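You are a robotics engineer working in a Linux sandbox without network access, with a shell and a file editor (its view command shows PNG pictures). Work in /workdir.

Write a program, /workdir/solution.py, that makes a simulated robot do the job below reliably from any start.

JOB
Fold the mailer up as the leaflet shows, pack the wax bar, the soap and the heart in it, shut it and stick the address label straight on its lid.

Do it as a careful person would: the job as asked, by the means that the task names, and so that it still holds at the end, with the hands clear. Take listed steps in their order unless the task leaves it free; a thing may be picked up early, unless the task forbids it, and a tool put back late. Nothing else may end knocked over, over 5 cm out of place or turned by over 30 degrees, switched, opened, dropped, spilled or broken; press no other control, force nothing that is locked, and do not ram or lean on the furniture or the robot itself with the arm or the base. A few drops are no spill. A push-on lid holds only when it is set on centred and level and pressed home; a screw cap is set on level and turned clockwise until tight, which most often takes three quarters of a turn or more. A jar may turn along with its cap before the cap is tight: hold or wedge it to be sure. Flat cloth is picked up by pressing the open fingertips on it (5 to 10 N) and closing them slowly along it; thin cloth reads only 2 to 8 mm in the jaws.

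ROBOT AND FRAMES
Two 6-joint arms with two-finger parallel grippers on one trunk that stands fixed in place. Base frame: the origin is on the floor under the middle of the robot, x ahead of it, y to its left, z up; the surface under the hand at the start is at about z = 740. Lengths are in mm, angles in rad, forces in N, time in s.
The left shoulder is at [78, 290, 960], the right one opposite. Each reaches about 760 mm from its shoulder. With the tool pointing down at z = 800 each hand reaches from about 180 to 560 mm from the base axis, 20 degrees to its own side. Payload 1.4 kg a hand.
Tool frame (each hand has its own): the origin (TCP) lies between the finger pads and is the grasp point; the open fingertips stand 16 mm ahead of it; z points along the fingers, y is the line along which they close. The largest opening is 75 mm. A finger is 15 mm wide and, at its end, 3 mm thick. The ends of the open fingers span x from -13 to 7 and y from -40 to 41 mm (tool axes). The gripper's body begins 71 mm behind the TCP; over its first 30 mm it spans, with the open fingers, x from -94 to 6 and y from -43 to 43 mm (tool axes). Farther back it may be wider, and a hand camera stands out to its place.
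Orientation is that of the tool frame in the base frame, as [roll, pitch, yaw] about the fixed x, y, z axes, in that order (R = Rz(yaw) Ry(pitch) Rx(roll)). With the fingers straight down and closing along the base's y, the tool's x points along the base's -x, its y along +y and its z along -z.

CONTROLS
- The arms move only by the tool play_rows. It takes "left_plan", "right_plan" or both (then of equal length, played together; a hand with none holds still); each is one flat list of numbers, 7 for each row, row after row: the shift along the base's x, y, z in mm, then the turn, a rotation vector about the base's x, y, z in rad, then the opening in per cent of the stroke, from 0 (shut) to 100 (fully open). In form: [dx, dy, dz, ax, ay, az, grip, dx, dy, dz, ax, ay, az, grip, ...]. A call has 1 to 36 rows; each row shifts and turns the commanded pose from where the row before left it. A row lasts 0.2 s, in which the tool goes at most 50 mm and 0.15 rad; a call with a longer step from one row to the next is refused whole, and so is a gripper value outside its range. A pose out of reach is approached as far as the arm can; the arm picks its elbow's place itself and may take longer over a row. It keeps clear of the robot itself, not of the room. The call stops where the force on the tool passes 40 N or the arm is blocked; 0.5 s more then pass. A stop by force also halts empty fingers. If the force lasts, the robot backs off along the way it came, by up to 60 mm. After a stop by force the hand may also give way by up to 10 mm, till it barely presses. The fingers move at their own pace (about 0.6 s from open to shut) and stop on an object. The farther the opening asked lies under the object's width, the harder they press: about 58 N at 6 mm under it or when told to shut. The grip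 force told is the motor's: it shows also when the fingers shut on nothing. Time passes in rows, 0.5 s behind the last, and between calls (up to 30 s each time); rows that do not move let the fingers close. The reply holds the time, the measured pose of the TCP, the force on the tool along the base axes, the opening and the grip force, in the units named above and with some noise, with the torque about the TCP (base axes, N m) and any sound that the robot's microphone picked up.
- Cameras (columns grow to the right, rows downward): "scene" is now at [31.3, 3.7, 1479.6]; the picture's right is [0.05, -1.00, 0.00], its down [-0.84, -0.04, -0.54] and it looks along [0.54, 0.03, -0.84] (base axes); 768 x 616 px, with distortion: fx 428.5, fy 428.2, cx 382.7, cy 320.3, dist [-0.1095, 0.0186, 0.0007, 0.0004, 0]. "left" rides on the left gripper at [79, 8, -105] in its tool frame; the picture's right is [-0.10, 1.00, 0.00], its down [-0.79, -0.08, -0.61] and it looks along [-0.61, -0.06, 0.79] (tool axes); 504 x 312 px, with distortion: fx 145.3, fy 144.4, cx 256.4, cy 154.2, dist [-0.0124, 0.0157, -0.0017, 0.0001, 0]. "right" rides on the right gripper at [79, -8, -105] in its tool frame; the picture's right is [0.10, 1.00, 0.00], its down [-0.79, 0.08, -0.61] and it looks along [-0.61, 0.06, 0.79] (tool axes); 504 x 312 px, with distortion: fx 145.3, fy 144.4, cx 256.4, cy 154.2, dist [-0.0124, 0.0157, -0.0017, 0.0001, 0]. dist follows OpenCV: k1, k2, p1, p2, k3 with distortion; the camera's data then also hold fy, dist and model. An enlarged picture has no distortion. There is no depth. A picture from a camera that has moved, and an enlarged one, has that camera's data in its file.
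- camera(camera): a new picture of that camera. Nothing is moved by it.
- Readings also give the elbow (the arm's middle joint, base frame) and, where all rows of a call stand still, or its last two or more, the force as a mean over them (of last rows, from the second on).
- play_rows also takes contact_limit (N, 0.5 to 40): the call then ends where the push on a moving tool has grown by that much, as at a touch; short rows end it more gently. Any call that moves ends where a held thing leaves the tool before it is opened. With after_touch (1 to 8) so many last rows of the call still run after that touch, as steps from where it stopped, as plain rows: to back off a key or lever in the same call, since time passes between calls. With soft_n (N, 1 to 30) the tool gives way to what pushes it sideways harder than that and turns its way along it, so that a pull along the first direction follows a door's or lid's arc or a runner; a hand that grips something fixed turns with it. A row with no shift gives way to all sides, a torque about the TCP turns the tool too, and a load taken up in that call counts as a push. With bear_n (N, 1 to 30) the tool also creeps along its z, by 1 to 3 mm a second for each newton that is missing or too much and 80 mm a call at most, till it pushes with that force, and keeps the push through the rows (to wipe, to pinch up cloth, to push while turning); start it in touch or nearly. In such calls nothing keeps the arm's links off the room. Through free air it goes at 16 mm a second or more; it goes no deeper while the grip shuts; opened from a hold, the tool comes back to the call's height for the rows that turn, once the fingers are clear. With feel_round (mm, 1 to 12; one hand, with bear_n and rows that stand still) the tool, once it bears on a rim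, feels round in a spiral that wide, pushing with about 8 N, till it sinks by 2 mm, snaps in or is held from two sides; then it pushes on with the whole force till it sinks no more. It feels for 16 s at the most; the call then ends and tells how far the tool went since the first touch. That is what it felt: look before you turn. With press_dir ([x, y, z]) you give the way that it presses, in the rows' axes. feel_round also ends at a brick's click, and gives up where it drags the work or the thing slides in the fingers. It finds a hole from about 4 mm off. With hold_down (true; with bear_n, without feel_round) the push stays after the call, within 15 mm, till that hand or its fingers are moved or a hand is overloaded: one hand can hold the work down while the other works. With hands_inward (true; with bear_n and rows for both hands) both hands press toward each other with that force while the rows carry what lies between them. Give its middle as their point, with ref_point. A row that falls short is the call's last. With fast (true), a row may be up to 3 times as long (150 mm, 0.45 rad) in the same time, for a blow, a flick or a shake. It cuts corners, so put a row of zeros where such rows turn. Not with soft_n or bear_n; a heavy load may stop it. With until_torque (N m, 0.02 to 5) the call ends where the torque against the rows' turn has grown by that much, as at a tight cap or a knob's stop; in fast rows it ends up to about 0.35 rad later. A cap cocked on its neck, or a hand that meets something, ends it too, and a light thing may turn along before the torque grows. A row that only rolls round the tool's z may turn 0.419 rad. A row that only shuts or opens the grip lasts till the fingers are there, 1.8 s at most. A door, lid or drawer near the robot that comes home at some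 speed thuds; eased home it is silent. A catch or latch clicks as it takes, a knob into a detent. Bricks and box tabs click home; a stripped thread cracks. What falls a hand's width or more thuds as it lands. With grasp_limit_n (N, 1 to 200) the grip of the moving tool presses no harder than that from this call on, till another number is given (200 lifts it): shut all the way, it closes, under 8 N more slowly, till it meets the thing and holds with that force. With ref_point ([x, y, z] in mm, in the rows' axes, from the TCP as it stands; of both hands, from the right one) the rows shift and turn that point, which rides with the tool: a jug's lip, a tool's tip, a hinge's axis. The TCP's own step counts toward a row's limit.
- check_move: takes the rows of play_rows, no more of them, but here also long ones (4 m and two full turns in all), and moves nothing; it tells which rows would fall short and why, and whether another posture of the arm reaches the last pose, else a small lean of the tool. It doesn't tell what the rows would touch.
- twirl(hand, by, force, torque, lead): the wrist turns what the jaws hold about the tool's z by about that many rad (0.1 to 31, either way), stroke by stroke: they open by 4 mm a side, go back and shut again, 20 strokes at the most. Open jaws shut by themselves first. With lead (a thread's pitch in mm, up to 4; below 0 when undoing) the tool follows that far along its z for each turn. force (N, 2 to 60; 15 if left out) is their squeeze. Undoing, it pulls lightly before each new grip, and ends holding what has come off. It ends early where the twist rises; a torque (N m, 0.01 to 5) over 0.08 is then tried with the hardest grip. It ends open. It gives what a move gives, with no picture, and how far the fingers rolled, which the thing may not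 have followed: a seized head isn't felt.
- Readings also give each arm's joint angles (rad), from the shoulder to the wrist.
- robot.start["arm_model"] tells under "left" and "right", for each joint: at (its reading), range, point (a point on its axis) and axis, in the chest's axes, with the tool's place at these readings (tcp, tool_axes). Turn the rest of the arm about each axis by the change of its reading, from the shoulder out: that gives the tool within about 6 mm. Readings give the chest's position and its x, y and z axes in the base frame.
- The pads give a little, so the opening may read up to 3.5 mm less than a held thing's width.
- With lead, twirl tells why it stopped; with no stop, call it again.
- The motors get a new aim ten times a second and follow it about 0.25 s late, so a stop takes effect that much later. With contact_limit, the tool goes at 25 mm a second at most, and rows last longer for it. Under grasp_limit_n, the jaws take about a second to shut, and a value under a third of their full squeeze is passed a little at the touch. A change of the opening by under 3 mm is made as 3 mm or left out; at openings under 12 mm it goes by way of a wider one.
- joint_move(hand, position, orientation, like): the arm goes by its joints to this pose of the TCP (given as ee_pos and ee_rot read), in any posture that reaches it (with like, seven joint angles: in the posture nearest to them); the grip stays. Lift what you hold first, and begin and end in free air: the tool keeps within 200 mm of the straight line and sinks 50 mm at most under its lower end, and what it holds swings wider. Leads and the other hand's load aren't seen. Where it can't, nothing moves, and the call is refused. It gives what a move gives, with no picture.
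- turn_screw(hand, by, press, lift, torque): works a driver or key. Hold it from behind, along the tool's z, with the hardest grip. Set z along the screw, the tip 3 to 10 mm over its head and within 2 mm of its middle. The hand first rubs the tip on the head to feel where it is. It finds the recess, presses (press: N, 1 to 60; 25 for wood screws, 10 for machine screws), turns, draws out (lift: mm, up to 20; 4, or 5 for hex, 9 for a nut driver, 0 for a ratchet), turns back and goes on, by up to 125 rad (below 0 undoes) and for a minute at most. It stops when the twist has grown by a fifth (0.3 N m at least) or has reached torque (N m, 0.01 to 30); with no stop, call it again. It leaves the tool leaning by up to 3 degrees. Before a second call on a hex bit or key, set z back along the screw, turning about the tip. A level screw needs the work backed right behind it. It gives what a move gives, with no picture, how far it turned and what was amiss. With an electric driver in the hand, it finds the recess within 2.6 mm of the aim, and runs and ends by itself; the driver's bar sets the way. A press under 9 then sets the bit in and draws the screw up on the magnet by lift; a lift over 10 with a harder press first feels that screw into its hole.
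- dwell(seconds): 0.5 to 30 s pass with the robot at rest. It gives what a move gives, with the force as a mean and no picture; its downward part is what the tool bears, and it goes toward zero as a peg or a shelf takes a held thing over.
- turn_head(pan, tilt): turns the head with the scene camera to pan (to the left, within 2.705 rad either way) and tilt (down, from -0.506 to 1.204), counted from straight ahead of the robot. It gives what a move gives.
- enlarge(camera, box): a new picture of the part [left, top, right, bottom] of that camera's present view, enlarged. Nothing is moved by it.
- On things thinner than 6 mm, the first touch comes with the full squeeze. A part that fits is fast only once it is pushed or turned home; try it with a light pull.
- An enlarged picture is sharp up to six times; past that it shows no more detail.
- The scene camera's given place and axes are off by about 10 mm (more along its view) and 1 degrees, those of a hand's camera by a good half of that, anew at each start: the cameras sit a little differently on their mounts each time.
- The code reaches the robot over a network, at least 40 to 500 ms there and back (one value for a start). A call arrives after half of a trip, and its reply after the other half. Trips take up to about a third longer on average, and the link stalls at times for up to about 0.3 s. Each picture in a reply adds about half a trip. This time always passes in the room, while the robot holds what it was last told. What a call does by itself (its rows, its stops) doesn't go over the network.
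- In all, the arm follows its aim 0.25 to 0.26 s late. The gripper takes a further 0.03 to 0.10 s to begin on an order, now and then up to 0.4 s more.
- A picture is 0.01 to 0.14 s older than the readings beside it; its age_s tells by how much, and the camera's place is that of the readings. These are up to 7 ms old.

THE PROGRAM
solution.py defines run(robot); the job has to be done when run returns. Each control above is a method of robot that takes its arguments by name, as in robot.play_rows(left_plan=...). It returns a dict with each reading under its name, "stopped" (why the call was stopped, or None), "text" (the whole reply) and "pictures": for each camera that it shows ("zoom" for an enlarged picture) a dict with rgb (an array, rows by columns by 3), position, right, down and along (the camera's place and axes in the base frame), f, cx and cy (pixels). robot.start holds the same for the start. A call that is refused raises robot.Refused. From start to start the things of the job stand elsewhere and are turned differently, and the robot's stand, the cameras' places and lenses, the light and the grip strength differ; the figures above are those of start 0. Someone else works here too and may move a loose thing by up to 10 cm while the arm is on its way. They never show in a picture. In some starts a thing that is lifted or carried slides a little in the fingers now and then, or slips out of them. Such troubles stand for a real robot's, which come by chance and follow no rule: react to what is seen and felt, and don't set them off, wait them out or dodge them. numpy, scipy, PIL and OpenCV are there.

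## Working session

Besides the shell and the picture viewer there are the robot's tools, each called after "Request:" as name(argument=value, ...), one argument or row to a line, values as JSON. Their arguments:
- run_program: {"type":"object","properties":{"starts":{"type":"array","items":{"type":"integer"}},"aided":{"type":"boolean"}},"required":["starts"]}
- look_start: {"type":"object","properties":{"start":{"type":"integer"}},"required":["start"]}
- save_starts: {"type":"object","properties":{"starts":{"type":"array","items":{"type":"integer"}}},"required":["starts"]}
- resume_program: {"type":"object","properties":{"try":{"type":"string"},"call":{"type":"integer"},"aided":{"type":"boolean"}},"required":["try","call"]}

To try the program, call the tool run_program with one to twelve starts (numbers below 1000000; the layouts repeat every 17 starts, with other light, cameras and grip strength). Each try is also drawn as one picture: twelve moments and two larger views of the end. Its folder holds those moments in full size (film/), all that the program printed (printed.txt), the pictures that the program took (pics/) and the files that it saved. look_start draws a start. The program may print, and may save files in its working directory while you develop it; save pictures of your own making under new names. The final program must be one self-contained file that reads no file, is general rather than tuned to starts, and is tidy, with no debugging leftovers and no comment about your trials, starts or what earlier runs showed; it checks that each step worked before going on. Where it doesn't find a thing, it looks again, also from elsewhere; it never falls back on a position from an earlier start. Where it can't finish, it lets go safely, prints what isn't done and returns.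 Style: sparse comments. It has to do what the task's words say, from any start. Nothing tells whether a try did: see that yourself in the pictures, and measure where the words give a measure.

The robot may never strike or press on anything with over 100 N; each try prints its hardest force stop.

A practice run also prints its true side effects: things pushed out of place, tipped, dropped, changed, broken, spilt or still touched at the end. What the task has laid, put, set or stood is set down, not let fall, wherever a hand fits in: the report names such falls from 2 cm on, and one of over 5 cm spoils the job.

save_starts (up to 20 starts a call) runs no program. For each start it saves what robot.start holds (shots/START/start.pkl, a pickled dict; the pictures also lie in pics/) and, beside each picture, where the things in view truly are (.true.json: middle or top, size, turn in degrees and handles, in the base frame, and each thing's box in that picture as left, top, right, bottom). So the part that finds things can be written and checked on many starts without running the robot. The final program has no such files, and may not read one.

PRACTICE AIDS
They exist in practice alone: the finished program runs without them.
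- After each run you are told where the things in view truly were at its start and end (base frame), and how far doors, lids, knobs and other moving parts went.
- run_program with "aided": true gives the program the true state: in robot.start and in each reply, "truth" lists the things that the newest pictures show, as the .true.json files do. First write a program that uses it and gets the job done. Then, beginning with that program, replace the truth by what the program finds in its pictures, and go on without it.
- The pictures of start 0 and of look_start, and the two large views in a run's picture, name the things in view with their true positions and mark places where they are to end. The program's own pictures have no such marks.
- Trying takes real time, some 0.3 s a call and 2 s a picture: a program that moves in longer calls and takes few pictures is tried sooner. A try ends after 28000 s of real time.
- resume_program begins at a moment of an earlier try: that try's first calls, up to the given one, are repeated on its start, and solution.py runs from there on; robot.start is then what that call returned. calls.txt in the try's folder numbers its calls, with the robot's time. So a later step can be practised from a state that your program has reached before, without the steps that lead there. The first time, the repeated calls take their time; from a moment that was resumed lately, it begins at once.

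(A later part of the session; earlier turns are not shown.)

Request:
run_program(
  starts=[80,86,94,95,96,97,98,99,1009,2043,5002,70011],
  aided=true,
)

```text
start 80: the program ran to its end; ended at 1466 s after 643 calls; force stops 0; side effects: none; picture: runs/089_start80/film.png
truly, at the start (base frame, mm): mailer middle [423.0, 71.0, 741.0], turned -116.0 degrees; wax bar middle [403.0, 400.0, 748.0], turned 97.0 degrees; mailer inside top [426.0, 70.0, 743.0], turned -116.0 degrees; soap middle [519.0, 449.0, 748.0], turned 68.0 degrees; heart middle [590.0, 315.0, 748.0], turned -78.0 degrees; address label middle [386.0, -350.0, 815.0], turned -126.0 degrees; mailer right front ear middle [290.0, 1.0, 741.0], turned to -0.0 degrees (shut 90.0, open 0.0); mailer right wall top middle [351.0, -77.0, 741.0], turned to 0.0 degrees (shut 90.0, open 0.0); mailer left front ear middle [395.0, 219.0, 741.0], turned to -0.0 degrees (shut 90.0, open 0.0); mailer right inner wall middle [337.0, -108.0, 741.0], turned to 0.0 degrees (shut 90.0, open 0.0); mailer right outer wall middle [367.0, -46.0, 741.0], turned to -0.0 degrees (shut 90.0, open 0.0); mailer front wall middle [341.0, 110.0, 741.0], turned to 0.0 degrees (shut 90.0, open 0.0); mailer right back ear middle [451.0, -76.0, 741.0], turned to 0.0 degrees (shut 90.0, open 0.0); mailer left outer wall middle [479.0, 189.0, 741.0], turned to -0.0 degrees (shut 90.0, open 0.0); mailer left wall top middle [494.0, 220.0, 741.0], turned to 0.0 degrees (shut 90.0, open 0.0); mailer left inner wall middle [509.0, 251.0, 741.0], turned to 0.0 degrees (shut 90.0, open 0.0)
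truly, at the end (base frame, mm): mailer middle [401.0, 5.0, 741.0], turned -90.0 degrees; wax bar middle [360.0, 467.0, 748.0], turned -150.0 degrees; mailer inside top [405.0, 5.0, 743.0], turned -90.0 degrees; soap middle [519.0, 449.0, 748.0], turned 68.0 degrees; heart middle [617.0, 423.0, 748.0], turned -80.0 degrees; address label middle [386.0, -350.0, 815.0], turned -126.0 degrees; label feeder middle [420.0, -374.0, 777.0], turned -126.0 degrees; mailer right inner wall middle [402.0, -195.0, 742.0], turned to 0.0 degrees (shut 90.0, open 0.0); mailer left wall top middle [400.0, 142.0, 795.0], turned to 34.4 degrees (shut 90.0, open 0.0); mailer right wall top middle [402.0, -160.0, 742.0], turned to 0.1 degrees (shut 90.0, open 0.0); mailer left inner wall middle [401.0, 113.0, 808.0], turned to 74.3 degrees (shut 90.0, open 0.0); mailer right front ear middle [361.0, -89.0, 777.0], turned to 93.8 degrees (shut 90.0, open 0.0); mailer right outer wall middle [401.0, -125.0, 742.0], turned to 0.2 degrees (shut 90.0, open 0.0); mailer left front ear middle [361.0, 99.0, 777.0], turned to 89.9 degrees (shut 90.0, open 0.0); mailer left outer wall middle [401.0, 122.0, 767.0], turned to 52.1 degrees (shut 90.0, open 0.0); mailer right lid wing middle [480.0, -105.0, 861.0], turned to -0.0 degrees (shut 90.0, open 0.0)
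truly, parts that move: mailer right front ear turns from 90 (shut) to 0 (open) degrees: -0 at the start, -0 to 161.7 on the way, 93.8 at the end; mailer right wall top turns from 90 (shut) to 0 (open) degrees: 0 at the start, 0 to 0.2 on the way, 0.1 at the end; mailer left front ear turns from 90 (shut) to 0 (open) degrees: -0 at the start, -0 to 168.5 on the way, 89.9 at the end; mailer right inner wall turns from 90 (shut) to 0 (open) degrees: 0 at the start, 0 to 0 on the way, 0 at the end; mailer right outer wall turns from 90 (shut) to 0 (open) degrees: -0 at the start, -0 to 4.3 on the way, 0.2 at the end; mailer front wall turns from 90 (shut) to 0 (open) degrees: 0 at the start, 0 to 133.2 on the way, 77.2 at the end; mailer right back ear turns from 90 (shut) to 0 (open) degrees: 0 at the start, -51.9 to 156.4 on the way, 90.7 at the end; mailer left outer wall turns from 90 (shut) to 0 (open) degrees: -0 at the start, -0 to 90.9 on the way, 52.1 at the end
Trouble: the inner wall doesn't stay rolled in
Trouble: the inner wall doesn't stay rolled in
Trouble: the inner wall doesn't stay rolled in
Trouble: the inner wall doesn't stay rolled in

start 86: the program ran to its end; ended at 1291 s after 568 calls; force stops 0; side effects: none; picture: runs/089_start86/film.png
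truly, at the start (base frame, mm): mailer middle [442.0, -37.0, 741.0], turned 147.0 degrees; wax bar middle [554.0, 331.0, 748.0], turned -63.0 degrees; mailer inside top [440.0, -41.0, 743.0], turned 147.0 degrees; soap middle [393.0, 353.0, 748.0], turned 103.0 degrees; heart middle [680.0, 166.0, 748.0], turned -176.0 degrees; address label middle [445.0, -344.0, 815.0], turned -123.0 degrees; mailer right inner wall middle [276.0, 72.0, 741.0], turned to -0.0 degrees (shut 90.0, open 0.0); mailer right wall top middle [304.0, 53.0, 741.0], turned to -0.0 degrees (shut 90.0, open 0.0); mailer right front ear middle [390.0, 104.0, 741.0], turned to -0.0 degrees (shut 90.0, open 0.0); mailer right outer wall middle [334.0, 34.0, 741.0], turned to -0.0 degrees (shut 90.0, open 0.0); label feeder middle [479.0, -367.0, 777.0], turned -123.0 degrees; mailer tuck flap middle [297.0, -259.0, 741.0], turned to -0.0 degrees (shut 90.0, open 0.0); mailer right back ear middle [292.0, -45.0, 741.0], turned to 0.0 degrees (shut 90.0, open 0.0); mailer front wall middle [492.0, 38.0, 741.0], turned to 0.0 degrees (shut 90.0, open 0.0); mailer left lid wing middle [436.0, -249.0, 741.0], turned to 0.0 degrees (shut 90.0, open 0.0); mailer lid middle [344.0, -187.0, 741.0], turned to -0.0 degrees (shut 90.0, open 0.0)
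truly, at the end (base frame, mm): mailer middle [425.0, 43.0, 741.0], turned -61.0 degrees; wax bar middle [402.0, 90.0, 751.0], turned 29.0 degrees; mailer inside top [428.0, 45.0, 743.0], turned -61.0 degrees; heart middle [422.0, 39.0, 751.0], turned -61.0 degrees; address label middle [439.0, 25.0, 804.0], turned -62.0 degrees; label feeder middle [479.0, -367.0, 777.0], turned -123.0 degrees; mailer left wall top middle [378.0, 126.0, 805.0], turned to 89.6 degrees (shut 90.0, open 0.0); mailer left outer wall middle [377.0, 129.0, 773.0], turned to 89.6 degrees (shut 90.0, open 0.0); mailer left back ear middle [406.0, 141.0, 771.0], turned to 89.5 degrees (shut 90.0, open 0.0); mailer left inner wall middle [380.0, 122.0, 774.0], turned to 89.7 degrees (shut 90.0, open 0.0); mailer left lid wing middle [383.0, 119.0, 779.0], turned to 89.1 degrees (shut 90.0, open 0.0); mailer left front ear middle [349.0, 109.0, 772.0], turned to 89.5 degrees (shut 90.0, open 0.0)
truly, parts that move: mailer right inner wall turns from 90 (shut) to 0 (open) degrees: -0 at the start, -0 to 108.7 on the way, 87.6 at the end; mailer right wall top turns from 90 (shut) to 0 (open) degrees: -0 at the start, -0 to 99.5 on the way, 91.7 at the end; mailer right front ear turns from 90 (shut) to 0 (open) degrees: -0 at the start, -0 to 163.7 on the way, 89.5 at the end; mailer right outer wall turns from 90 (shut) to 0 (open) degrees: -0 at the start, -0 to 90.5 on the way, 89.6 at the end; mailer tuck flap turns from 90 (shut) to 0 (open) degrees: -0 at the start, -0.7 to 117.2 on the way, 88.4 at the end; mailer right back ear turns from 90 (shut) to 0 (open) degrees: 0 at the start, -18.6 to 156.7 on the way, 89.5 at the end; mailer front wall turns from 90 (shut) to 0 (open) degrees: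 0 at the start, 0 to 133.3 on the way, 89.2 at the end; mailer left lid wing turns from 90 (shut) to 0 (open) degrees: 0 at the start, 0 to 152 on the way, 89.1 at the end

start 94: the program ran to its end; ended at 1197 s after 531 calls; force stops 0; side effects: none; picture: runs/089_start94/film.png
truly, at the start (base frame, mm): mailer middle [396.0, -49.0, 741.0], turned -78.0 degrees; wax bar middle [411.0, 388.0, 748.0], turned -70.0 degrees; mailer inside top [400.0, -48.0, 743.0], turned -78.0 degrees; soap middle [561.0, 380.0, 748.0], turned -51.0 degrees; heart middle [442.0, 232.0, 748.0], turned -10.0 degrees; address label middle [577.0, -362.0, 815.0], turned -81.0 degrees; mailer front wall middle [307.0, -67.0, 741.0], turned to 0.0 degrees (shut 90.0, open 0.0); mailer left inner wall middle [354.0, 146.0, 741.0], turned to 0.0 degrees (shut 90.0, open 0.0); mailer left wall top middle [361.0, 113.0, 741.0], turned to 0.0 degrees (shut 90.0, open 0.0); mailer left front ear middle [283.0, 51.0, 741.0], turned to -0.0 degrees (shut 90.0, open 0.0); mailer left outer wall middle [368.0, 79.0, 741.0], turned to -0.0 degrees (shut 90.0, open 0.0); mailer right front ear middle [334.0, -186.0, 741.0], turned to -0.0 degrees (shut 90.0, open 0.0); mailer left back ear middle [458.0, 89.0, 741.0], turned to 0.0 degrees (shut 90.0, open 0.0); mailer right outer wall middle [423.0, -176.0, 741.0], turned to -0.0 degrees (shut 90.0, open 0.0); mailer right wall top middle [430.0, -210.0, 741.0], turned to 0.0 degrees (shut 90.0, open 0.0); mailer back wall middle [484.0, -30.0, 741.0], turned to -0.0 degrees (shut 90.0, open 0.0)
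truly, at the end (base frame, mm): mailer middle [425.0, 41.0, 741.0], turned -61.0 degrees; mailer inside top [428.0, 43.0, 743.0], turned -61.0 degrees; soap middle [455.0, -8.0, 751.0], turned 32.0 degrees; heart middle [437.0, 46.0, 751.0], turned 120.0 degrees; address label middle [436.0, 22.0, 804.0], turned -60.0 degrees; mailer left wall top middle [378.0, 124.0, 804.0], turned to 91.3 degrees (shut 90.0, open 0.0); mailer left outer wall middle [376.0, 127.0, 773.0], turned to 89.6 degrees (shut 90.0, open 0.0); mailer left back ear middle [406.0, 139.0, 771.0], turned to 89.5 degrees (shut 90.0, open 0.0); mailer left inner wall middle [380.0, 120.0, 773.0], turned to 88.1 degrees (shut 90.0, open 0.0); mailer left lid wing middle [382.0, 117.0, 779.0], turned to 89.1 degrees (shut 90.0, open 0.0); mailer left front ear middle [349.0, 107.0, 772.0], turned to 89.5 degrees (shut 90.0, open 0.0); label feeder middle [617.0, -355.0, 777.0], turned -81.0 degrees
truly, parts that move: mailer front wall turns from 90 (shut) to 0 (open) degrees: 0 at the start, 0 to 135.7 on the way, 89.2 at the end; mailer left inner wall turns from 90 (shut) to 0 (open) degrees: 0 at the start, 0 to 106.8 on the way, 88.1 at the end; mailer left wall top turns from 90 (shut) to 0 (open) degrees: 0 at the start, 0 to 98.8 on the way, 91.3 at the end; mailer left front ear turns from 90 (shut) to 0 (open) degrees: -0 at the start, -2.6 to 163.9 on the way, 89.5 at the end; mailer left outer wall turns from 90 (shut) to 0 (open) degrees: -0 at the start, -0 to 90.6 on the way, 89.6 at the end; mailer right front ear turns from 90 (shut) to 0 (open) degrees: -0 at the start, -2.6 to 161.6 on the way, 89.5 at the end; mailer left back ear turns from 90 (shut) to 0 (open) degrees: 0 at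 the start, -43 to 157.9 on the way, 89.5 at the end; mailer right outer wall turns from 90 (shut) to 0 (open) degrees: -0 at the start, -0 to 90.4 on the way, 89.6 at the end

start 95: the program ran to its end; ended at 1579 s after 708 calls; force stops 0; side effects: none; picture: runs/089_start95/film.png
truly, at the start (base frame, mm): mailer middle [456.0, -146.0, 741.0], turned 42.0 degrees; wax bar middle [503.0, 406.0, 748.0], turned -159.0 degrees; mailer inside top [453.0, -143.0, 743.0], turned 42.0 degrees; soap middle [525.0, 119.0, 748.0], turned -34.0 degrees; heart middle [564.0, 238.0, 748.0], turned -161.0 degrees; address label middle [437.0, -408.0, 815.0], turned -79.0 degrees; mailer left back ear middle [306.0, -160.0, 741.0], turned to 0.0 degrees (shut 90.0, open 0.0); mailer left lid wing middle [254.0, -85.0, 741.0], turned to 0.0 degrees (shut 90.0, open 0.0); mailer left outer wall middle [359.0, -233.0, 741.0], turned to -0.0 degrees (shut 90.0, open 0.0); mailer left wall top middle [333.0, -256.0, 741.0], turned to 0.0 degrees (shut 90.0, open 0.0); mailer back wall middle [396.0, -78.0, 741.0], turned to -0.0 degrees (shut 90.0, open 0.0); mailer left inner wall middle [307.0, -279.0, 741.0], turned to 0.0 degrees (shut 90.0, open 0.0); mailer lid middle [337.0, -12.0, 741.0], turned to -0.0 degrees (shut 90.0, open 0.0); mailer left front ear middle [425.0, -293.0, 741.0], turned to -0.0 degrees (shut 90.0, open 0.0); mailer tuck flap middle [280.0, 52.0, 741.0], turned to -0.0 degrees (shut 90.0, open 0.0); mailer front wall middle [516.0, -213.0, 741.0], turned to 0.0 degrees (shut 90.0, open 0.0)
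truly, at the end (base frame, mm): mailer middle [392.0, -4.0, 741.0], turned -91.0 degrees; wax bar middle [549.0, 456.0, 748.0], turned -162.0 degrees; mailer inside top [396.0, -4.0, 743.0], turned -91.0 degrees; soap middle [359.0, 457.0, 748.0], turned 27.0 degrees; heart middle [555.0, 373.0, 748.0], turned -125.0 degrees; address label middle [437.0, -408.0, 815.0], turned -79.0 degrees; label feeder middle [477.0, -400.0, 777.0], turned -79.0 degrees; mailer right inner wall middle [388.0, -203.0, 742.0], turned to -0.0 degrees (shut 90.0, open 0.0); mailer left wall top middle [395.0, 133.0, 795.0], turned to 34.3 degrees (shut 90.0, open 0.0); mailer right wall top middle [388.0, -169.0, 742.0], turned to -0.0 degrees (shut 90.0, open 0.0); mailer left inner wall middle [394.0, 104.0, 808.0], turned to 73.8 degrees (shut 90.0, open 0.0); mailer right front ear middle [351.0, -96.0, 776.0], turned to 94.2 degrees (shut 90.0, open 0.0); mailer right outer wall middle [389.0, -134.0, 742.0], turned to 0.1 degrees (shut 90.0, open 0.0); mailer left outer wall middle [395.0, 114.0, 766.0], turned to 52.0 degrees (shut 90.0, open 0.0); mailer left front ear middle [355.0, 92.0, 776.0], turned to 90.0 degrees (shut 90.0, open 0.0); mailer right lid wing middle [469.0, -116.0, 861.0], turned to 0.0 degrees (shut 90.0, open 0.0)
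truly, parts that move: mailer left back ear turns from 90 (shut) to 0 (open) degrees: 0 at the start, -50.9 to 159.1 on the way, 85.3 at the end; mailer left lid wing turns from 90 (shut) to 0 (open) degrees: 0 at the start, 0 to 119.1 on the way, 47.7 at the end; mailer left outer wall turns from 90 (shut) to 0 (open) degrees: -0 at the start, -0 to 90.8 on the way, 52 at the end; mailer left wall top turns from 90 (shut) to 0 (open) degrees: 0 at the start, 0 to 60.6 on the way, 34.3 at the end; mailer back wall turns from 90 (shut) to 0 (open) degrees: -0 at the start, -0 to 152.8 on the way, 81.1 at the end; mailer left inner wall turns from 90 (shut) to 0 (open) degrees: 0 at the start, 0 to 123.7 on the way, 73.8 at the end; mailer lid turns from 90 (shut) to 0 (open) degrees: -0 at the start, -7.4 to 11.8 on the way, -1.5 at the end; mailer left front ear turns from 90 (shut) to 0 (open) degrees: -0 at the start, -4.2 to 167.2 on the way, 90 at the end
Trouble: an ear doesn't stay in
Trouble: an ear doesn't stay in
Trouble: the inner wall doesn't stay rolled in
Trouble: the inner wall doesn't stay rolled in
Trouble: the inner wall doesn't stay rolled in
Trouble: the inner wall doesn't stay rolled in

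start 96: the program ran to its end; ended at 1260 s after 568 calls; force stops 0; side effects: none; picture: runs/089_start96/film.png
truly, at the start (base frame, mm): mailer middle [442.0, -164.0, 741.0], turned -46.0 degrees; wax bar middle [390.0, 103.0, 748.0], turned -86.0 degrees; mailer inside top [445.0, -162.0, 743.0], turned -46.0 degrees; soap middle [401.0, 226.0, 748.0], turned -3.0 degrees; heart middle [596.0, 194.0, 748.0], turned 133.0 degrees; address label middle [353.0, -448.0, 815.0], turned -78.0 degrees; mailer left inner wall middle [304.0, -20.0, 741.0], turned to 0.0 degrees (shut 90.0, open 0.0); mailer left front ear middle [294.0, -138.0, 741.0], turned to -0.0 degrees (shut 90.0, open 0.0); mailer left wall top middle [328.0, -45.0, 741.0], turned to 0.0 degrees (shut 90.0, open 0.0); mailer left back ear middle [423.0, -15.0, 741.0], turned to 0.0 degrees (shut 90.0, open 0.0); mailer front wall middle [377.0, -227.0, 741.0], turned to 0.0 degrees (shut 90.0, open 0.0); mailer left outer wall middle [352.0, -70.0, 741.0], turned to -0.0 degrees (shut 90.0, open 0.0); mailer left lid wing middle [496.0, 40.0, 741.0], turned to 0.0 degrees (shut 90.0, open 0.0); mailer back wall middle [508.0, -102.0, 741.0], turned to -0.0 degrees (shut 90.0, open 0.0); mailer right front ear middle [461.0, -314.0, 741.0], turned to -0.0 degrees (shut 90.0, open 0.0); mailer lid middle [572.0, -40.0, 741.0], turned to -0.0 degrees (shut 90.0, open 0.0)
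truly, at the end (base frame, mm): mailer middle [421.0, 39.0, 741.0], turned -60.0 degrees; mailer inside top [425.0, 41.0, 743.0], turned -60.0 degrees; heart middle [430.0, 41.0, 751.0], turned 122.0 degrees; address label middle [436.0, 20.0, 804.0], turned -60.0 degrees; label feeder middle [393.0, -439.0, 777.0], turned -78.0 degrees; mailer left wall top middle [373.0, 121.0, 804.0], turned to 91.3 degrees (shut 90.0, open 0.0); mailer left outer wall middle [372.0, 124.0, 773.0], turned to 89.6 degrees (shut 90.0, open 0.0); mailer left back ear middle [401.0, 137.0, 771.0], turned to 89.5 degrees (shut 90.0, open 0.0); mailer left inner wall middle [375.0, 118.0, 773.0], turned to 88.1 degrees (shut 90.0, open 0.0); mailer left lid wing middle [378.0, 115.0, 779.0], turned to 89.1 degrees (shut 90.0, open 0.0); mailer left front ear middle [345.0, 105.0, 772.0], turned to 89.5 degrees (shut 90.0, open 0.0)
truly, parts that move: mailer left inner wall turns from 90 (shut) to 0 (open) degrees: 0 at the start, 0 to 109.9 on the way, 88.1 at the end; mailer left front ear turns from 90 (shut) to 0 (open) degrees: -0 at the start, -0.4 to 169.7 on the way, 89.5 at the end; mailer left wall top turns from 90 (shut) to 0 (open) degrees: 0 at the start, 0 to 98.8 on the way, 91.3 at the end; mailer left back ear turns from 90 (shut) to 0 (open) degrees: 0 at the start, -44.6 to 159.1 on the way, 89.5 at the end; mailer front wall turns from 90 (shut) to 0 (open) degrees: 0 at the start, 0 to 134.3 on the way, 89.2 at the end; mailer left outer wall turns from 90 (shut) to 0 (open) degrees: -0 at the start, -0 to 90.6 on the way, 89.6 at the end; mailer left lid wing turns from 90 (shut) to 0 (open) degrees: 0 at the start, 0 to 153.8 on the way, 89.1 at the end; mailer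 back wall turns from 90 (shut) to 0 (open) degrees: -0 at the start, -0 to 151.1 on the way, 91.2 at the end

start 97: the program ran to its end; ended at 1205 s after 536 calls; force stops 0; side effects: none; picture: runs/089_start97/film.png
truly, at the start (base frame, mm): mailer middle [423.0, 71.0, 741.0], turned -116.0 degrees; wax bar middle [403.0, 400.0, 748.0], turned 97.0 degrees; mailer inside top [426.0, 70.0, 743.0], turned -116.0 degrees; soap middle [519.0, 449.0, 748.0], turned 68.0 degrees; heart middle [590.0, 315.0, 748.0], turned -78.0 degrees; address label middle [386.0, -350.0, 815.0], turned -126.0 degrees; mailer right front ear middle [290.0, 1.0, 741.0], turned to -0.0 degrees (shut 90.0, open 0.0); mailer right wall top middle [351.0, -77.0, 741.0], turned to 0.0 degrees (shut 90.0, open 0.0); mailer right outer wall middle [367.0, -46.0, 741.0], turned to -0.0 degrees (shut 90.0, open 0.0); mailer right inner wall middle [337.0, -108.0, 741.0], turned to 0.0 degrees (shut 90.0, open 0.0); mailer left front ear middle [395.0, 219.0, 741.0], turned to -0.0 degrees (shut 90.0, open 0.0); mailer front wall middle [341.0, 110.0, 741.0], turned to 0.0 degrees (shut 90.0, open 0.0); mailer right back ear middle [451.0, -76.0, 741.0], turned to 0.0 degrees (shut 90.0, open 0.0); mailer left inner wall middle [509.0, 251.0, 741.0], turned to 0.0 degrees (shut 90.0, open 0.0); mailer left wall top middle [494.0, 220.0, 741.0], turned to 0.0 degrees (shut 90.0, open 0.0); mailer left outer wall middle [479.0, 189.0, 741.0], turned to -0.0 degrees (shut 90.0, open 0.0)
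truly, at the end (base frame, mm): mailer middle [416.0, 55.0, 741.0], turned -58.0 degrees; mailer inside top [419.0, 57.0, 743.0], turned -58.0 degrees; soap middle [443.0, 6.0, 751.0], turned 31.0 degrees; heart middle [412.0, 55.0, 751.0], turned -57.0 degrees; address label middle [432.0, 38.0, 804.0], turned -59.0 degrees; label feeder middle [420.0, -374.0, 777.0], turned -126.0 degrees; mailer left wall top middle [366.0, 136.0, 804.0], turned to 90.5 degrees (shut 90.0, open 0.0); mailer left outer wall middle [364.0, 139.0, 773.0], turned to 89.6 degrees (shut 90.0, open 0.0); mailer left back ear middle [393.0, 153.0, 771.0], turned to 89.5 degrees (shut 90.0, open 0.0); mailer left inner wall middle [368.0, 133.0, 773.0], turned to 88.9 degrees (shut 90.0, open 0.0); mailer left lid wing middle [371.0, 129.0, 779.0], turned to 90.4 degrees (shut 90.0, open 0.0); mailer left front ear middle [338.0, 119.0, 772.0], turned to 89.5 degrees (shut 90.0, open 0.0)
truly, parts that move: mailer right front ear turns from 90 (shut) to 0 (open) degrees: -0 at the start, -2.3 to 161.8 on the way, 89.5 at the end; mailer right wall top turns from 90 (shut) to 0 (open) degrees: 0 at the start, 0 to 99.5 on the way, 93.1 at the end; mailer right outer wall turns from 90 (shut) to 0 (open) degrees: -0 at the start, -0 to 90.4 on the way, 89.6 at the end; mailer right inner wall turns from 90 (shut) to 0 (open) degrees: 0 at the start, 0 to 104.9 on the way, 86.3 at the end; mailer left front ear turns from 90 (shut) to 0 (open) degrees: -0 at the start, -2.3 to 168.8 on the way, 89.5 at the end; mailer front wall turns from 90 (shut) to 0 (open) degrees: 0 at the start, 0 to 135.6 on the way, 89.2 at the end; mailer right back ear turns from 90 (shut) to 0 (open) degrees: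 0 at the start, -49.8 to 157 on the way, 89.5 at the end; mailer left inner wall turns from 90 (shut) to 0 (open) degrees: 0 at the start, 0 to 108.3 on the way, 88.9 at the end

start 98: the program ran to its end; ended at 1166 s after 542 calls; force stops 0; side effects: none; picture: runs/089_start98/film.png
truly, at the start (base frame, mm): mailer middle [370.0, -96.0, 741.0], turned -71.0 degrees; wax bar middle [414.0, 265.0, 748.0], turned -58.0 degrees; mailer inside top [374.0, -95.0, 743.0], turned -71.0 degrees; soap middle [477.0, 155.0, 748.0], turned 21.0 degrees; heart middle [550.0, 289.0, 748.0], turned 126.0 degrees; address label middle [563.0, -370.0, 815.0], turned -72.0 degrees; mailer right outer wall middle [412.0, -219.0, 741.0], turned to -0.0 degrees (shut 90.0, open 0.0); mailer right front ear middle [325.0, -239.0, 741.0], turned to -0.0 degrees (shut 90.0, open 0.0); mailer front wall middle [285.0, -125.0, 741.0], turned to 0.0 degrees (shut 90.0, open 0.0); mailer left inner wall middle [306.0, 93.0, 741.0], turned to 0.0 degrees (shut 90.0, open 0.0); mailer right wall top middle [423.0, -252.0, 741.0], turned to 0.0 degrees (shut 90.0, open 0.0); mailer left wall top middle [317.0, 60.0, 741.0], turned to 0.0 degrees (shut 90.0, open 0.0); mailer right back ear middle [494.0, -182.0, 741.0], turned to 0.0 degrees (shut 90.0, open 0.0); mailer back wall middle [456.0, -67.0, 741.0], turned to -0.0 degrees (shut 90.0, open 0.0); mailer right inner wall middle [434.0, -284.0, 741.0], turned to 0.0 degrees (shut 90.0, open 0.0); mailer left back ear middle [416.0, 48.0, 741.0], turned to 0.0 degrees (shut 90.0, open 0.0)
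truly, at the end (base frame, mm): mailer middle [420.0, 50.0, 741.0], turned -60.0 degrees; wax bar middle [401.0, 99.0, 751.0], turned 26.0 degrees; mailer inside top [423.0, 52.0, 743.0], turned -60.0 degrees; soap middle [453.0, 4.0, 751.0], turned 32.0 degrees; heart middle [435.0, 59.0, 751.0], turned 123.0 degrees; address label middle [433.0, 33.0, 804.0], turned -59.0 degrees; mailer left wall top middle [371.0, 133.0, 804.0], turned to 91.4 degrees (shut 90.0, open 0.0); mailer left outer wall middle [370.0, 135.0, 773.0], turned to 89.6 degrees (shut 90.0, open 0.0); mailer left back ear middle [399.0, 149.0, 771.0], turned to 89.5 degrees (shut 90.0, open 0.0); mailer left inner wall middle [373.0, 129.0, 773.0], turned to 87.9 degrees (shut 90.0, open 0.0); mailer left lid wing middle [376.0, 126.0, 779.0], turned to 89.1 degrees (shut 90.0, open 0.0); mailer left front ear middle [343.0, 116.0, 772.0], turned to 89.5 degrees (shut 90.0, open 0.0); label feeder middle [602.0, -358.0, 777.0], turned -72.0 degrees
truly, parts that move: mailer right outer wall turns from 90 (shut) to 0 (open) degrees: -0 at the start, -0 to 90.4 on the way, 89.6 at the end; mailer right front ear turns from 90 (shut) to 0 (open) degrees: -0 at the start, -3.2 to 160.8 on the way, 89.5 at the end; mailer front wall turns from 90 (shut) to 0 (open) degrees: 0 at the start, 0 to 136.1 on the way, 89.3 at the end; mailer left inner wall turns from 90 (shut) to 0 (open) degrees: 0 at the start, 0 to 108.4 on the way, 87.9 at the end; mailer right wall top turns from 90 (shut) to 0 (open) degrees: 0 at the start, 0 to 99.6 on the way, 91 at the end; mailer left wall top turns from 90 (shut) to 0 (open) degrees: 0 at the start, 0 to 98.6 on the way, 91.4 at the end; mailer right back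 ear turns from 90 (shut) to 0 (open) degrees: 0 at the start, -43.3 to 157.2 on the way, 89.5 at the end; mailer back wall turns from 90 (shut) to 0 (open) degrees: -0 at the start, -0 to 150.8 on the way, 91.1 at the end

start 99: the program ran to its end; ended at 1224 s after 535 calls; force stops 0; side effects: none; picture: runs/089_start99/film.png
truly, at the start (base frame, mm): mailer middle [510.0, -172.0, 741.0], turned 26.0 degrees; wax bar middle [442.0, 260.0, 748.0], turned -36.0 degrees; mailer inside top [508.0, -168.0, 743.0], turned 26.0 degrees; soap middle [588.0, 295.0, 748.0], turned -150.0 degrees; heart middle [567.0, 209.0, 748.0], turned -13.0 degrees; address label middle [600.0, -397.0, 815.0], turned -56.0 degrees; mailer left inner wall middle [331.0, -260.0, 741.0], turned to 0.0 degrees (shut 90.0, open 0.0); mailer left front ear middle [441.0, -306.0, 741.0], turned to -0.0 degrees (shut 90.0, open 0.0); mailer left wall top middle [362.0, -245.0, 741.0], turned to 0.0 degrees (shut 90.0, open 0.0); mailer left outer wall middle [394.0, -229.0, 741.0], turned to -0.0 degrees (shut 90.0, open 0.0); mailer left back ear middle [362.0, -145.0, 741.0], turned to 0.0 degrees (shut 90.0, open 0.0)
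truly, at the end (base frame, mm): mailer middle [419.0, 59.0, 741.0], turned -58.0 degrees; wax bar middle [394.0, 103.0, 751.0], turned 31.0 degrees; mailer inside top [422.0, 61.0, 743.0], turned -58.0 degrees; soap middle [457.0, 20.0, 751.0], turned -141.0 degrees; heart middle [412.0, 58.0, 751.0], turned -60.0 degrees; address label middle [431.0, 44.0, 804.0], turned -58.0 degrees; mailer left wall top middle [369.0, 140.0, 804.0], turned to 90.9 degrees (shut 90.0, open 0.0); mailer left outer wall middle [367.0, 143.0, 773.0], turned to 89.6 degrees (shut 90.0, open 0.0); mailer left back ear middle [396.0, 157.0, 771.0], turned to 89.5 degrees (shut 90.0, open 0.0); mailer left inner wall middle [371.0, 137.0, 773.0], turned to 88.4 degrees (shut 90.0, open 0.0); mailer left lid wing middle [373.0, 134.0, 779.0], turned to 89.1 degrees (shut 90.0, open 0.0); mailer left front ear middle [341.0, 122.0, 772.0], turned to 89.5 degrees (shut 90.0, open 0.0); label feeder middle [635.0, -374.0, 777.0], turned -56.0 degrees
truly, parts that move: mailer left inner wall turns from 90 (shut) to 0 (open) degrees: 0 at the start, 0 to 107.8 on the way, 88.4 at the end; mailer left front ear turns from 90 (shut) to 0 (open) degrees: -0 at the start, -5.1 to 166.5 on the way, 89.5 at the end; mailer left wall top turns from 90 (shut) to 0 (open) degrees: 0 at the start, 0 to 98.9 on the way, 90.9 at the end; mailer left outer wall turns from 90 (shut) to 0 (open) degrees: -0 at the start, -0 to 90.6 on the way, 89.6 at the end; mailer left back ear turns from 90 (shut) to 0 (open) degrees: 0 at the start, -44.3 to 157.9 on the way, 89.5 at the end; mailer front wall turns from 90 (shut) to 0 (open) degrees: 0 at the start, 0 to 137.2 on the way, 89.3 at the end; mailer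 lid turns from 90 (shut) to 0 (open) degrees: -0 at the start, -5.7 to 91.2 on the way, 91.2 at the end; mailer back wall turns from 90 (shut) to 0 (open) degrees: -0 at the start, -0 to 151.1 on the way, 91.1 at the end

start 1009: the program ran to its end; ended at 1300 s after 559 calls; force stops 0; side effects: none; picture: runs/089_start1009/film.png
truly, at the start (base frame, mm): mailer middle [511.0, -165.0, 741.0], turned -28.0 degrees; wax bar middle [430.0, 254.0, 748.0], turned -119.0 degrees; mailer inside top [512.0, -161.0, 743.0], turned -28.0 degrees; soap middle [452.0, 426.0, 748.0], turned 150.0 degrees; heart middle [585.0, 244.0, 748.0], turned 115.0 degrees; address label middle [503.0, -386.0, 815.0], turned -93.0 degrees; label feeder middle [544.0, -389.0, 777.0], turned -93.0 degrees; mailer left lid wing middle [497.0, 46.0, 741.0], turned to 0.0 degrees (shut 90.0, open 0.0); mailer left inner wall middle [334.0, -72.0, 741.0], turned to 0.0 degrees (shut 90.0, open 0.0); mailer left back ear middle [445.0, -29.0, 741.0], turned to 0.0 degrees (shut 90.0, open 0.0); mailer left wall top middle [365.0, -88.0, 741.0], turned to 0.0 degrees (shut 90.0, open 0.0); mailer front wall middle [469.0, -245.0, 741.0], turned to 0.0 degrees (shut 90.0, open 0.0); mailer left outer wall middle [396.0, -104.0, 741.0], turned to -0.0 degrees (shut 90.0, open 0.0); mailer right front ear middle [576.0, -300.0, 741.0], turned to -0.0 degrees (shut 90.0, open 0.0); mailer left front ear middle [362.0, -187.0, 741.0], turned to -0.0 degrees (shut 90.0, open 0.0); mailer lid middle [594.0, -6.0, 741.0], turned to -0.0 degrees (shut 90.0, open 0.0)
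truly, at the end (base frame, mm): mailer middle [432.0, 39.0, 741.0], turned -61.0 degrees; mailer inside top [436.0, 41.0, 743.0], turned -61.0 degrees; heart middle [446.0, 49.0, 751.0], turned 117.0 degrees; address label middle [449.0, 22.0, 804.0], turned -61.0 degrees; label feeder middle [544.0, -389.0, 777.0], turned -93.0 degrees; mailer left wall top middle [386.0, 122.0, 805.0], turned to 89.8 degrees (shut 90.0, open 0.0); mailer left outer wall middle [385.0, 125.0, 773.0], turned to 89.6 degrees (shut 90.0, open 0.0); mailer left back ear middle [415.0, 137.0, 771.0], turned to 89.5 degrees (shut 90.0, open 0.0); mailer left inner wall middle [388.0, 119.0, 774.0], turned to 89.6 degrees (shut 90.0, open 0.0); mailer left lid wing middle [391.0, 116.0, 779.0], turned to 89.1 degrees (shut 90.0, open 0.0); mailer left front ear middle [357.0, 106.0, 772.0], turned to 89.5 degrees (shut 90.0, open 0.0)
truly, parts that move: mailer left lid wing turns from 90 (shut) to 0 (open) degrees: 0 at the start, 0 to 149.6 on the way, 89.1 at the end; mailer left inner wall turns from 90 (shut) to 0 (open) degrees: 0 at the start, 0 to 112.8 on the way, 89.6 at the end; mailer left back ear turns from 90 (shut) to 0 (open) degrees: 0 at the start, -33.3 to 158.4 on the way, 89.5 at the end; mailer left wall top turns from 90 (shut) to 0 (open) degrees: 0 at the start, 0 to 97.8 on the way, 89.8 at the end; mailer front wall turns from 90 (shut) to 0 (open) degrees: 0 at the start, 0 to 128.4 on the way, 89.3 at the end; mailer left outer wall turns from 90 (shut) to 0 (open) degrees: -0 at the start, -0 to 90.7 on the way, 89.6 at the end; mailer right front ear turns from 90 (shut) to 0 (open) degrees: -0 at the start, -0 to 162.8 on the way, 89.5 at the end; mailer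 left front ear turns from 90 (shut) to 0 (open) degrees: -0 at the start, -0 to 166.1 on the way, 89.5 at the end

start 2043: the program ran to its end; ended at 1159 s after 545 calls; force stops 0; side effects: none; picture: runs/089_start2043/film.png
truly, at the start (base frame, mm): mailer middle [431.0, -85.0, 741.0], turned -134.0 degrees; wax bar middle [366.0, 154.0, 748.0], turned -45.0 degrees; mailer inside top [434.0, -88.0, 743.0], turned -134.0 degrees; soap middle [351.0, 308.0, 748.0], turned 121.0 degrees; heart middle [606.0, 190.0, 748.0], turned 165.0 degrees; address label middle [513.0, -461.0, 815.0], turned -53.0 degrees; mailer right outer wall middle [340.0, -178.0, 741.0], turned to -0.0 degrees (shut 90.0, open 0.0); mailer right wall top middle [316.0, -202.0, 741.0], turned to 0.0 degrees (shut 90.0, open 0.0); mailer right inner wall middle [292.0, -227.0, 741.0], turned to 0.0 degrees (shut 90.0, open 0.0); mailer right back ear middle [410.0, -234.0, 741.0], turned to 0.0 degrees (shut 90.0, open 0.0); mailer right front ear middle [283.0, -109.0, 741.0], turned to -0.0 degrees (shut 90.0, open 0.0); mailer front wall middle [367.0, -22.0, 741.0], turned to 0.0 degrees (shut 90.0, open 0.0); mailer left front ear middle [452.0, 64.0, 741.0], turned to -0.0 degrees (shut 90.0, open 0.0); mailer back wall middle [496.0, -148.0, 741.0], turned to -0.0 degrees (shut 90.0, open 0.0); mailer right lid wing middle [482.0, -290.0, 741.0], turned to 0.0 degrees (shut 90.0, open 0.0); mailer lid middle [559.0, -211.0, 741.0], turned to -0.0 degrees (shut 90.0, open 0.0)
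truly, at the end (base frame, mm): mailer middle [420.0, 47.0, 741.0], turned -60.0 degrees; mailer inside top [423.0, 49.0, 743.0], turned -60.0 degrees; heart middle [415.0, 46.0, 751.0], turned -65.0 degrees; address label middle [433.0, 31.0, 804.0], turned -59.0 degrees; label feeder middle [546.0, -436.0, 777.0], turned -53.0 degrees; mailer left wall top middle [372.0, 129.0, 805.0], turned to 89.5 degrees (shut 90.0, open 0.0); mailer left outer wall middle [370.0, 132.0, 773.0], turned to 89.6 degrees (shut 90.0, open 0.0); mailer left back ear middle [399.0, 145.0, 771.0], turned to 89.5 degrees (shut 90.0, open 0.0); mailer left inner wall middle [374.0, 126.0, 774.0], turned to 89.8 degrees (shut 90.0, open 0.0); mailer left lid wing middle [376.0, 122.0, 779.0], turned to 89.1 degrees (shut 90.0, open 0.0); mailer left front ear middle [343.0, 112.0, 772.0], turned to 89.5 degrees (shut 90.0, open 0.0)
truly, parts that move: mailer right outer wall turns from 90 (shut) to 0 (open) degrees: -0 at the start, -0 to 90.4 on the way, 89.6 at the end; mailer right wall top turns from 90 (shut) to 0 (open) degrees: 0 at the start, 0 to 99.6 on the way, 92.4 at the end; mailer right inner wall turns from 90 (shut) to 0 (open) degrees: 0 at the start, 0 to 105.2 on the way, 86.9 at the end; mailer right back ear turns from 90 (shut) to 0 (open) degrees: 0 at the start, -21.2 to 155.9 on the way, 89.5 at the end; mailer right front ear turns from 90 (shut) to 0 (open) degrees: -0 at the start, -1.1 to 162 on the way, 89.5 at the end; mailer front wall turns from 90 (shut) to 0 (open) degrees: 0 at the start, 0 to 134.8 on the way, 89.2 at the end; mailer left front ear turns from 90 (shut) to 0 (open) degrees: -0 at the start, -1.1 to 168.9 on the way, 89.5 at the end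; mailer back wall turns from 90 (shut) to 0 (open) degrees: -0 at the start, -0 to 151.5 on the way, 91.2 at the end

start 5002: the program ran to its end; ended at 1331 s after 549 calls; force stops 0; side effects: none; picture: runs/089_start5002/film.png
truly, at the start (base frame, mm): mailer middle [386.0, -65.0, 741.0], turned -15.0 degrees; wax bar middle [228.0, 449.0, 748.0], turned -87.0 degrees; mailer inside top [387.0, -61.0, 743.0], turned -15.0 degrees; soap middle [506.0, 306.0, 748.0], turned 0.0 degrees; heart middle [272.0, 282.0, 748.0], turned 176.0 degrees; address label middle [385.0, -379.0, 815.0], turned -63.0 degrees; mailer left outer wall middle [261.0, -33.0, 741.0], turned to -0.0 degrees (shut 90.0, open 0.0); mailer left wall top middle [227.0, -24.0, 741.0], turned to 0.0 degrees (shut 90.0, open 0.0); mailer left front ear middle [247.0, -121.0, 741.0], turned to -0.0 degrees (shut 90.0, open 0.0); mailer left inner wall middle [194.0, -15.0, 741.0], turned to 0.0 degrees (shut 90.0, open 0.0); mailer left back ear middle [291.0, 51.0, 741.0], turned to 0.0 degrees (shut 90.0, open 0.0); mailer front wall middle [364.0, -153.0, 741.0], turned to 0.0 degrees (shut 90.0, open 0.0); mailer left lid wing middle [325.0, 137.0, 741.0], turned to 0.0 degrees (shut 90.0, open 0.0); mailer back wall middle [409.0, 23.0, 741.0], turned to -0.0 degrees (shut 90.0, open 0.0); mailer tuck flap middle [453.0, 191.0, 741.0], turned to -0.0 degrees (shut 90.0, open 0.0); mailer lid middle [431.0, 108.0, 741.0], turned to -0.0 degrees (shut 90.0, open 0.0)
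truly, at the end (base frame, mm): mailer middle [428.0, 50.0, 741.0], turned -60.0 degrees; mailer inside top [432.0, 52.0, 743.0], turned -60.0 degrees; soap middle [458.0, 6.0, 751.0], turned 35.0 degrees; address label middle [442.0, 35.0, 804.0], turned -60.0 degrees; label feeder middle [422.0, -361.0, 777.0], turned -63.0 degrees; mailer left wall top middle [381.0, 132.0, 804.0], turned to 90.5 degrees (shut 90.0, open 0.0); mailer left outer wall middle [379.0, 135.0, 773.0], turned to 89.6 degrees (shut 90.0, open 0.0); mailer left inner wall middle [383.0, 129.0, 773.0], turned to 88.8 degrees (shut 90.0, open 0.0); mailer left lid wing middle [385.0, 126.0, 779.0], turned to 89.1 degrees (shut 90.0, open 0.0); mailer left front ear middle [352.0, 116.0, 772.0], turned to 89.5 degrees (shut 90.0, open 0.0)
truly, parts that move: mailer left outer wall turns from 90 (shut) to 0 (open) degrees: -0 at the start, -0 to 90.7 on the way, 89.6 at the end; mailer left wall top turns from 90 (shut) to 0 (open) degrees: 0 at the start, 0 to 96.1 on the way, 90.5 at the end; mailer left front ear turns from 90 (shut) to 0 (open) degrees: -0 at the start, -3.2 to 167 on the way, 89.5 at the end; mailer left inner wall turns from 90 (shut) to 0 (open) degrees: 0 at the start, 0 to 110.1 on the way, 88.8 at the end; mailer left back ear turns from 90 (shut) to 0 (open) degrees: 0 at the start, -44.1 to 157.1 on the way, 89.5 at the end; mailer front wall turns from 90 (shut) to 0 (open) degrees: 0 at the start, 0 to 136.1 on the way, 89.2 at the end; mailer left lid wing turns from 90 (shut) to 0 (open) degrees: 0 at the start, 0 to 151.5 on the way, 89.1 at the end; mailer back wall turns from 90 (shut) to 0 (open) degrees: -0 at the start, -0 to 151 on the way, 91.2 at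 the end

start 70011: the program ran to its end; ended at 1294 s after 556 calls; force stops 0; side effects: none; picture: runs/089_start70011/film.png
truly, at the start (base frame, mm): mailer middle [488.0, -163.0, 741.0], turned -131.0 degrees; wax bar middle [506.0, 145.0, 748.0], turned 171.0 degrees; mailer inside top [491.0, -166.0, 743.0], turned -131.0 degrees; soap middle [401.0, 175.0, 748.0], turned 46.0 degrees; heart middle [485.0, 307.0, 748.0], turned 180.0 degrees; address label middle [353.0, -499.0, 815.0], turned -85.0 degrees; mailer right front ear middle [341.0, -196.0, 741.0], turned to -0.0 degrees (shut 90.0, open 0.0); mailer front wall middle [420.0, -104.0, 741.0], turned to 0.0 degrees (shut 90.0, open 0.0); mailer right outer wall middle [403.0, -261.0, 741.0], turned to -0.0 degrees (shut 90.0, open 0.0); mailer right wall top middle [380.0, -287.0, 741.0], turned to 0.0 degrees (shut 90.0, open 0.0); mailer right inner wall middle [357.0, -313.0, 741.0], turned to 0.0 degrees (shut 90.0, open 0.0); mailer right back ear middle [476.0, -313.0, 741.0], turned to 0.0 degrees (shut 90.0, open 0.0); mailer left front ear middle [500.0, -13.0, 741.0], turned to -0.0 degrees (shut 90.0, open 0.0); mailer back wall middle [556.0, -222.0, 741.0], turned to -0.0 degrees (shut 90.0, open 0.0); mailer left outer wall middle [573.0, -65.0, 741.0], turned to -0.0 degrees (shut 90.0, open 0.0); label feeder middle [394.0, -495.0, 777.0], turned -85.0 degrees
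truly, at the end (base frame, mm): mailer middle [431.0, 59.0, 741.0], turned -59.0 degrees; wax bar middle [408.0, 109.0, 751.0], turned -154.0 degrees; mailer inside top [435.0, 61.0, 743.0], turned -59.0 degrees; heart middle [438.0, 65.0, 751.0], turned 122.0 degrees; address label middle [445.0, 40.0, 804.0], turned -59.0 degrees; label feeder middle [394.0, -495.0, 777.0], turned -85.0 degrees; mailer left wall top middle [383.0, 141.0, 804.0], turned to 91.1 degrees (shut 90.0, open 0.0); mailer left outer wall middle [381.0, 144.0, 773.0], turned to 89.6 degrees (shut 90.0, open 0.0); mailer left back ear middle [411.0, 157.0, 771.0], turned to 89.5 degrees (shut 90.0, open 0.0); mailer left inner wall middle [385.0, 138.0, 773.0], turned to 88.3 degrees (shut 90.0, open 0.0); mailer left lid wing middle [388.0, 135.0, 779.0], turned to 89.2 degrees (shut 90.0, open 0.0); mailer left front ear middle [355.0, 124.0, 772.0], turned to 89.5 degrees (shut 90.0, open 0.0)
truly, parts that move: mailer right front ear turns from 90 (shut) to 0 (open) degrees: -0 at the start, -2.9 to 162.9 on the way, 89.5 at the end; mailer front wall turns from 90 (shut) to 0 (open) degrees: 0 at the start, 0 to 135.9 on the way, 89.3 at the end; mailer right outer wall turns from 90 (shut) to 0 (open) degrees: -0 at the start, -0 to 90.4 on the way, 89.6 at the end; mailer right wall top turns from 90 (shut) to 0 (open) degrees: 0 at the start, 0 to 99.5 on the way, 91.9 at the end; mailer right inner wall turns from 90 (shut) to 0 (open) degrees: 0 at the start, 0 to 101.8 on the way, 87.4 at the end; mailer right back ear turns from 90 (shut) to 0 (open) degrees: 0 at the start, -41.4 to 155.6 on the way, 89.5 at the end; mailer left front ear turns from 90 (shut) to 0 (open) degrees: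 -0 at the start, -2.9 to 168.4 on the way, 89.5 at the end; mailer back wall turns from 90 (shut) to 0 (open) degrees: -0 at the start, -0 to 150.3 on the way, 91.1 at the end
```

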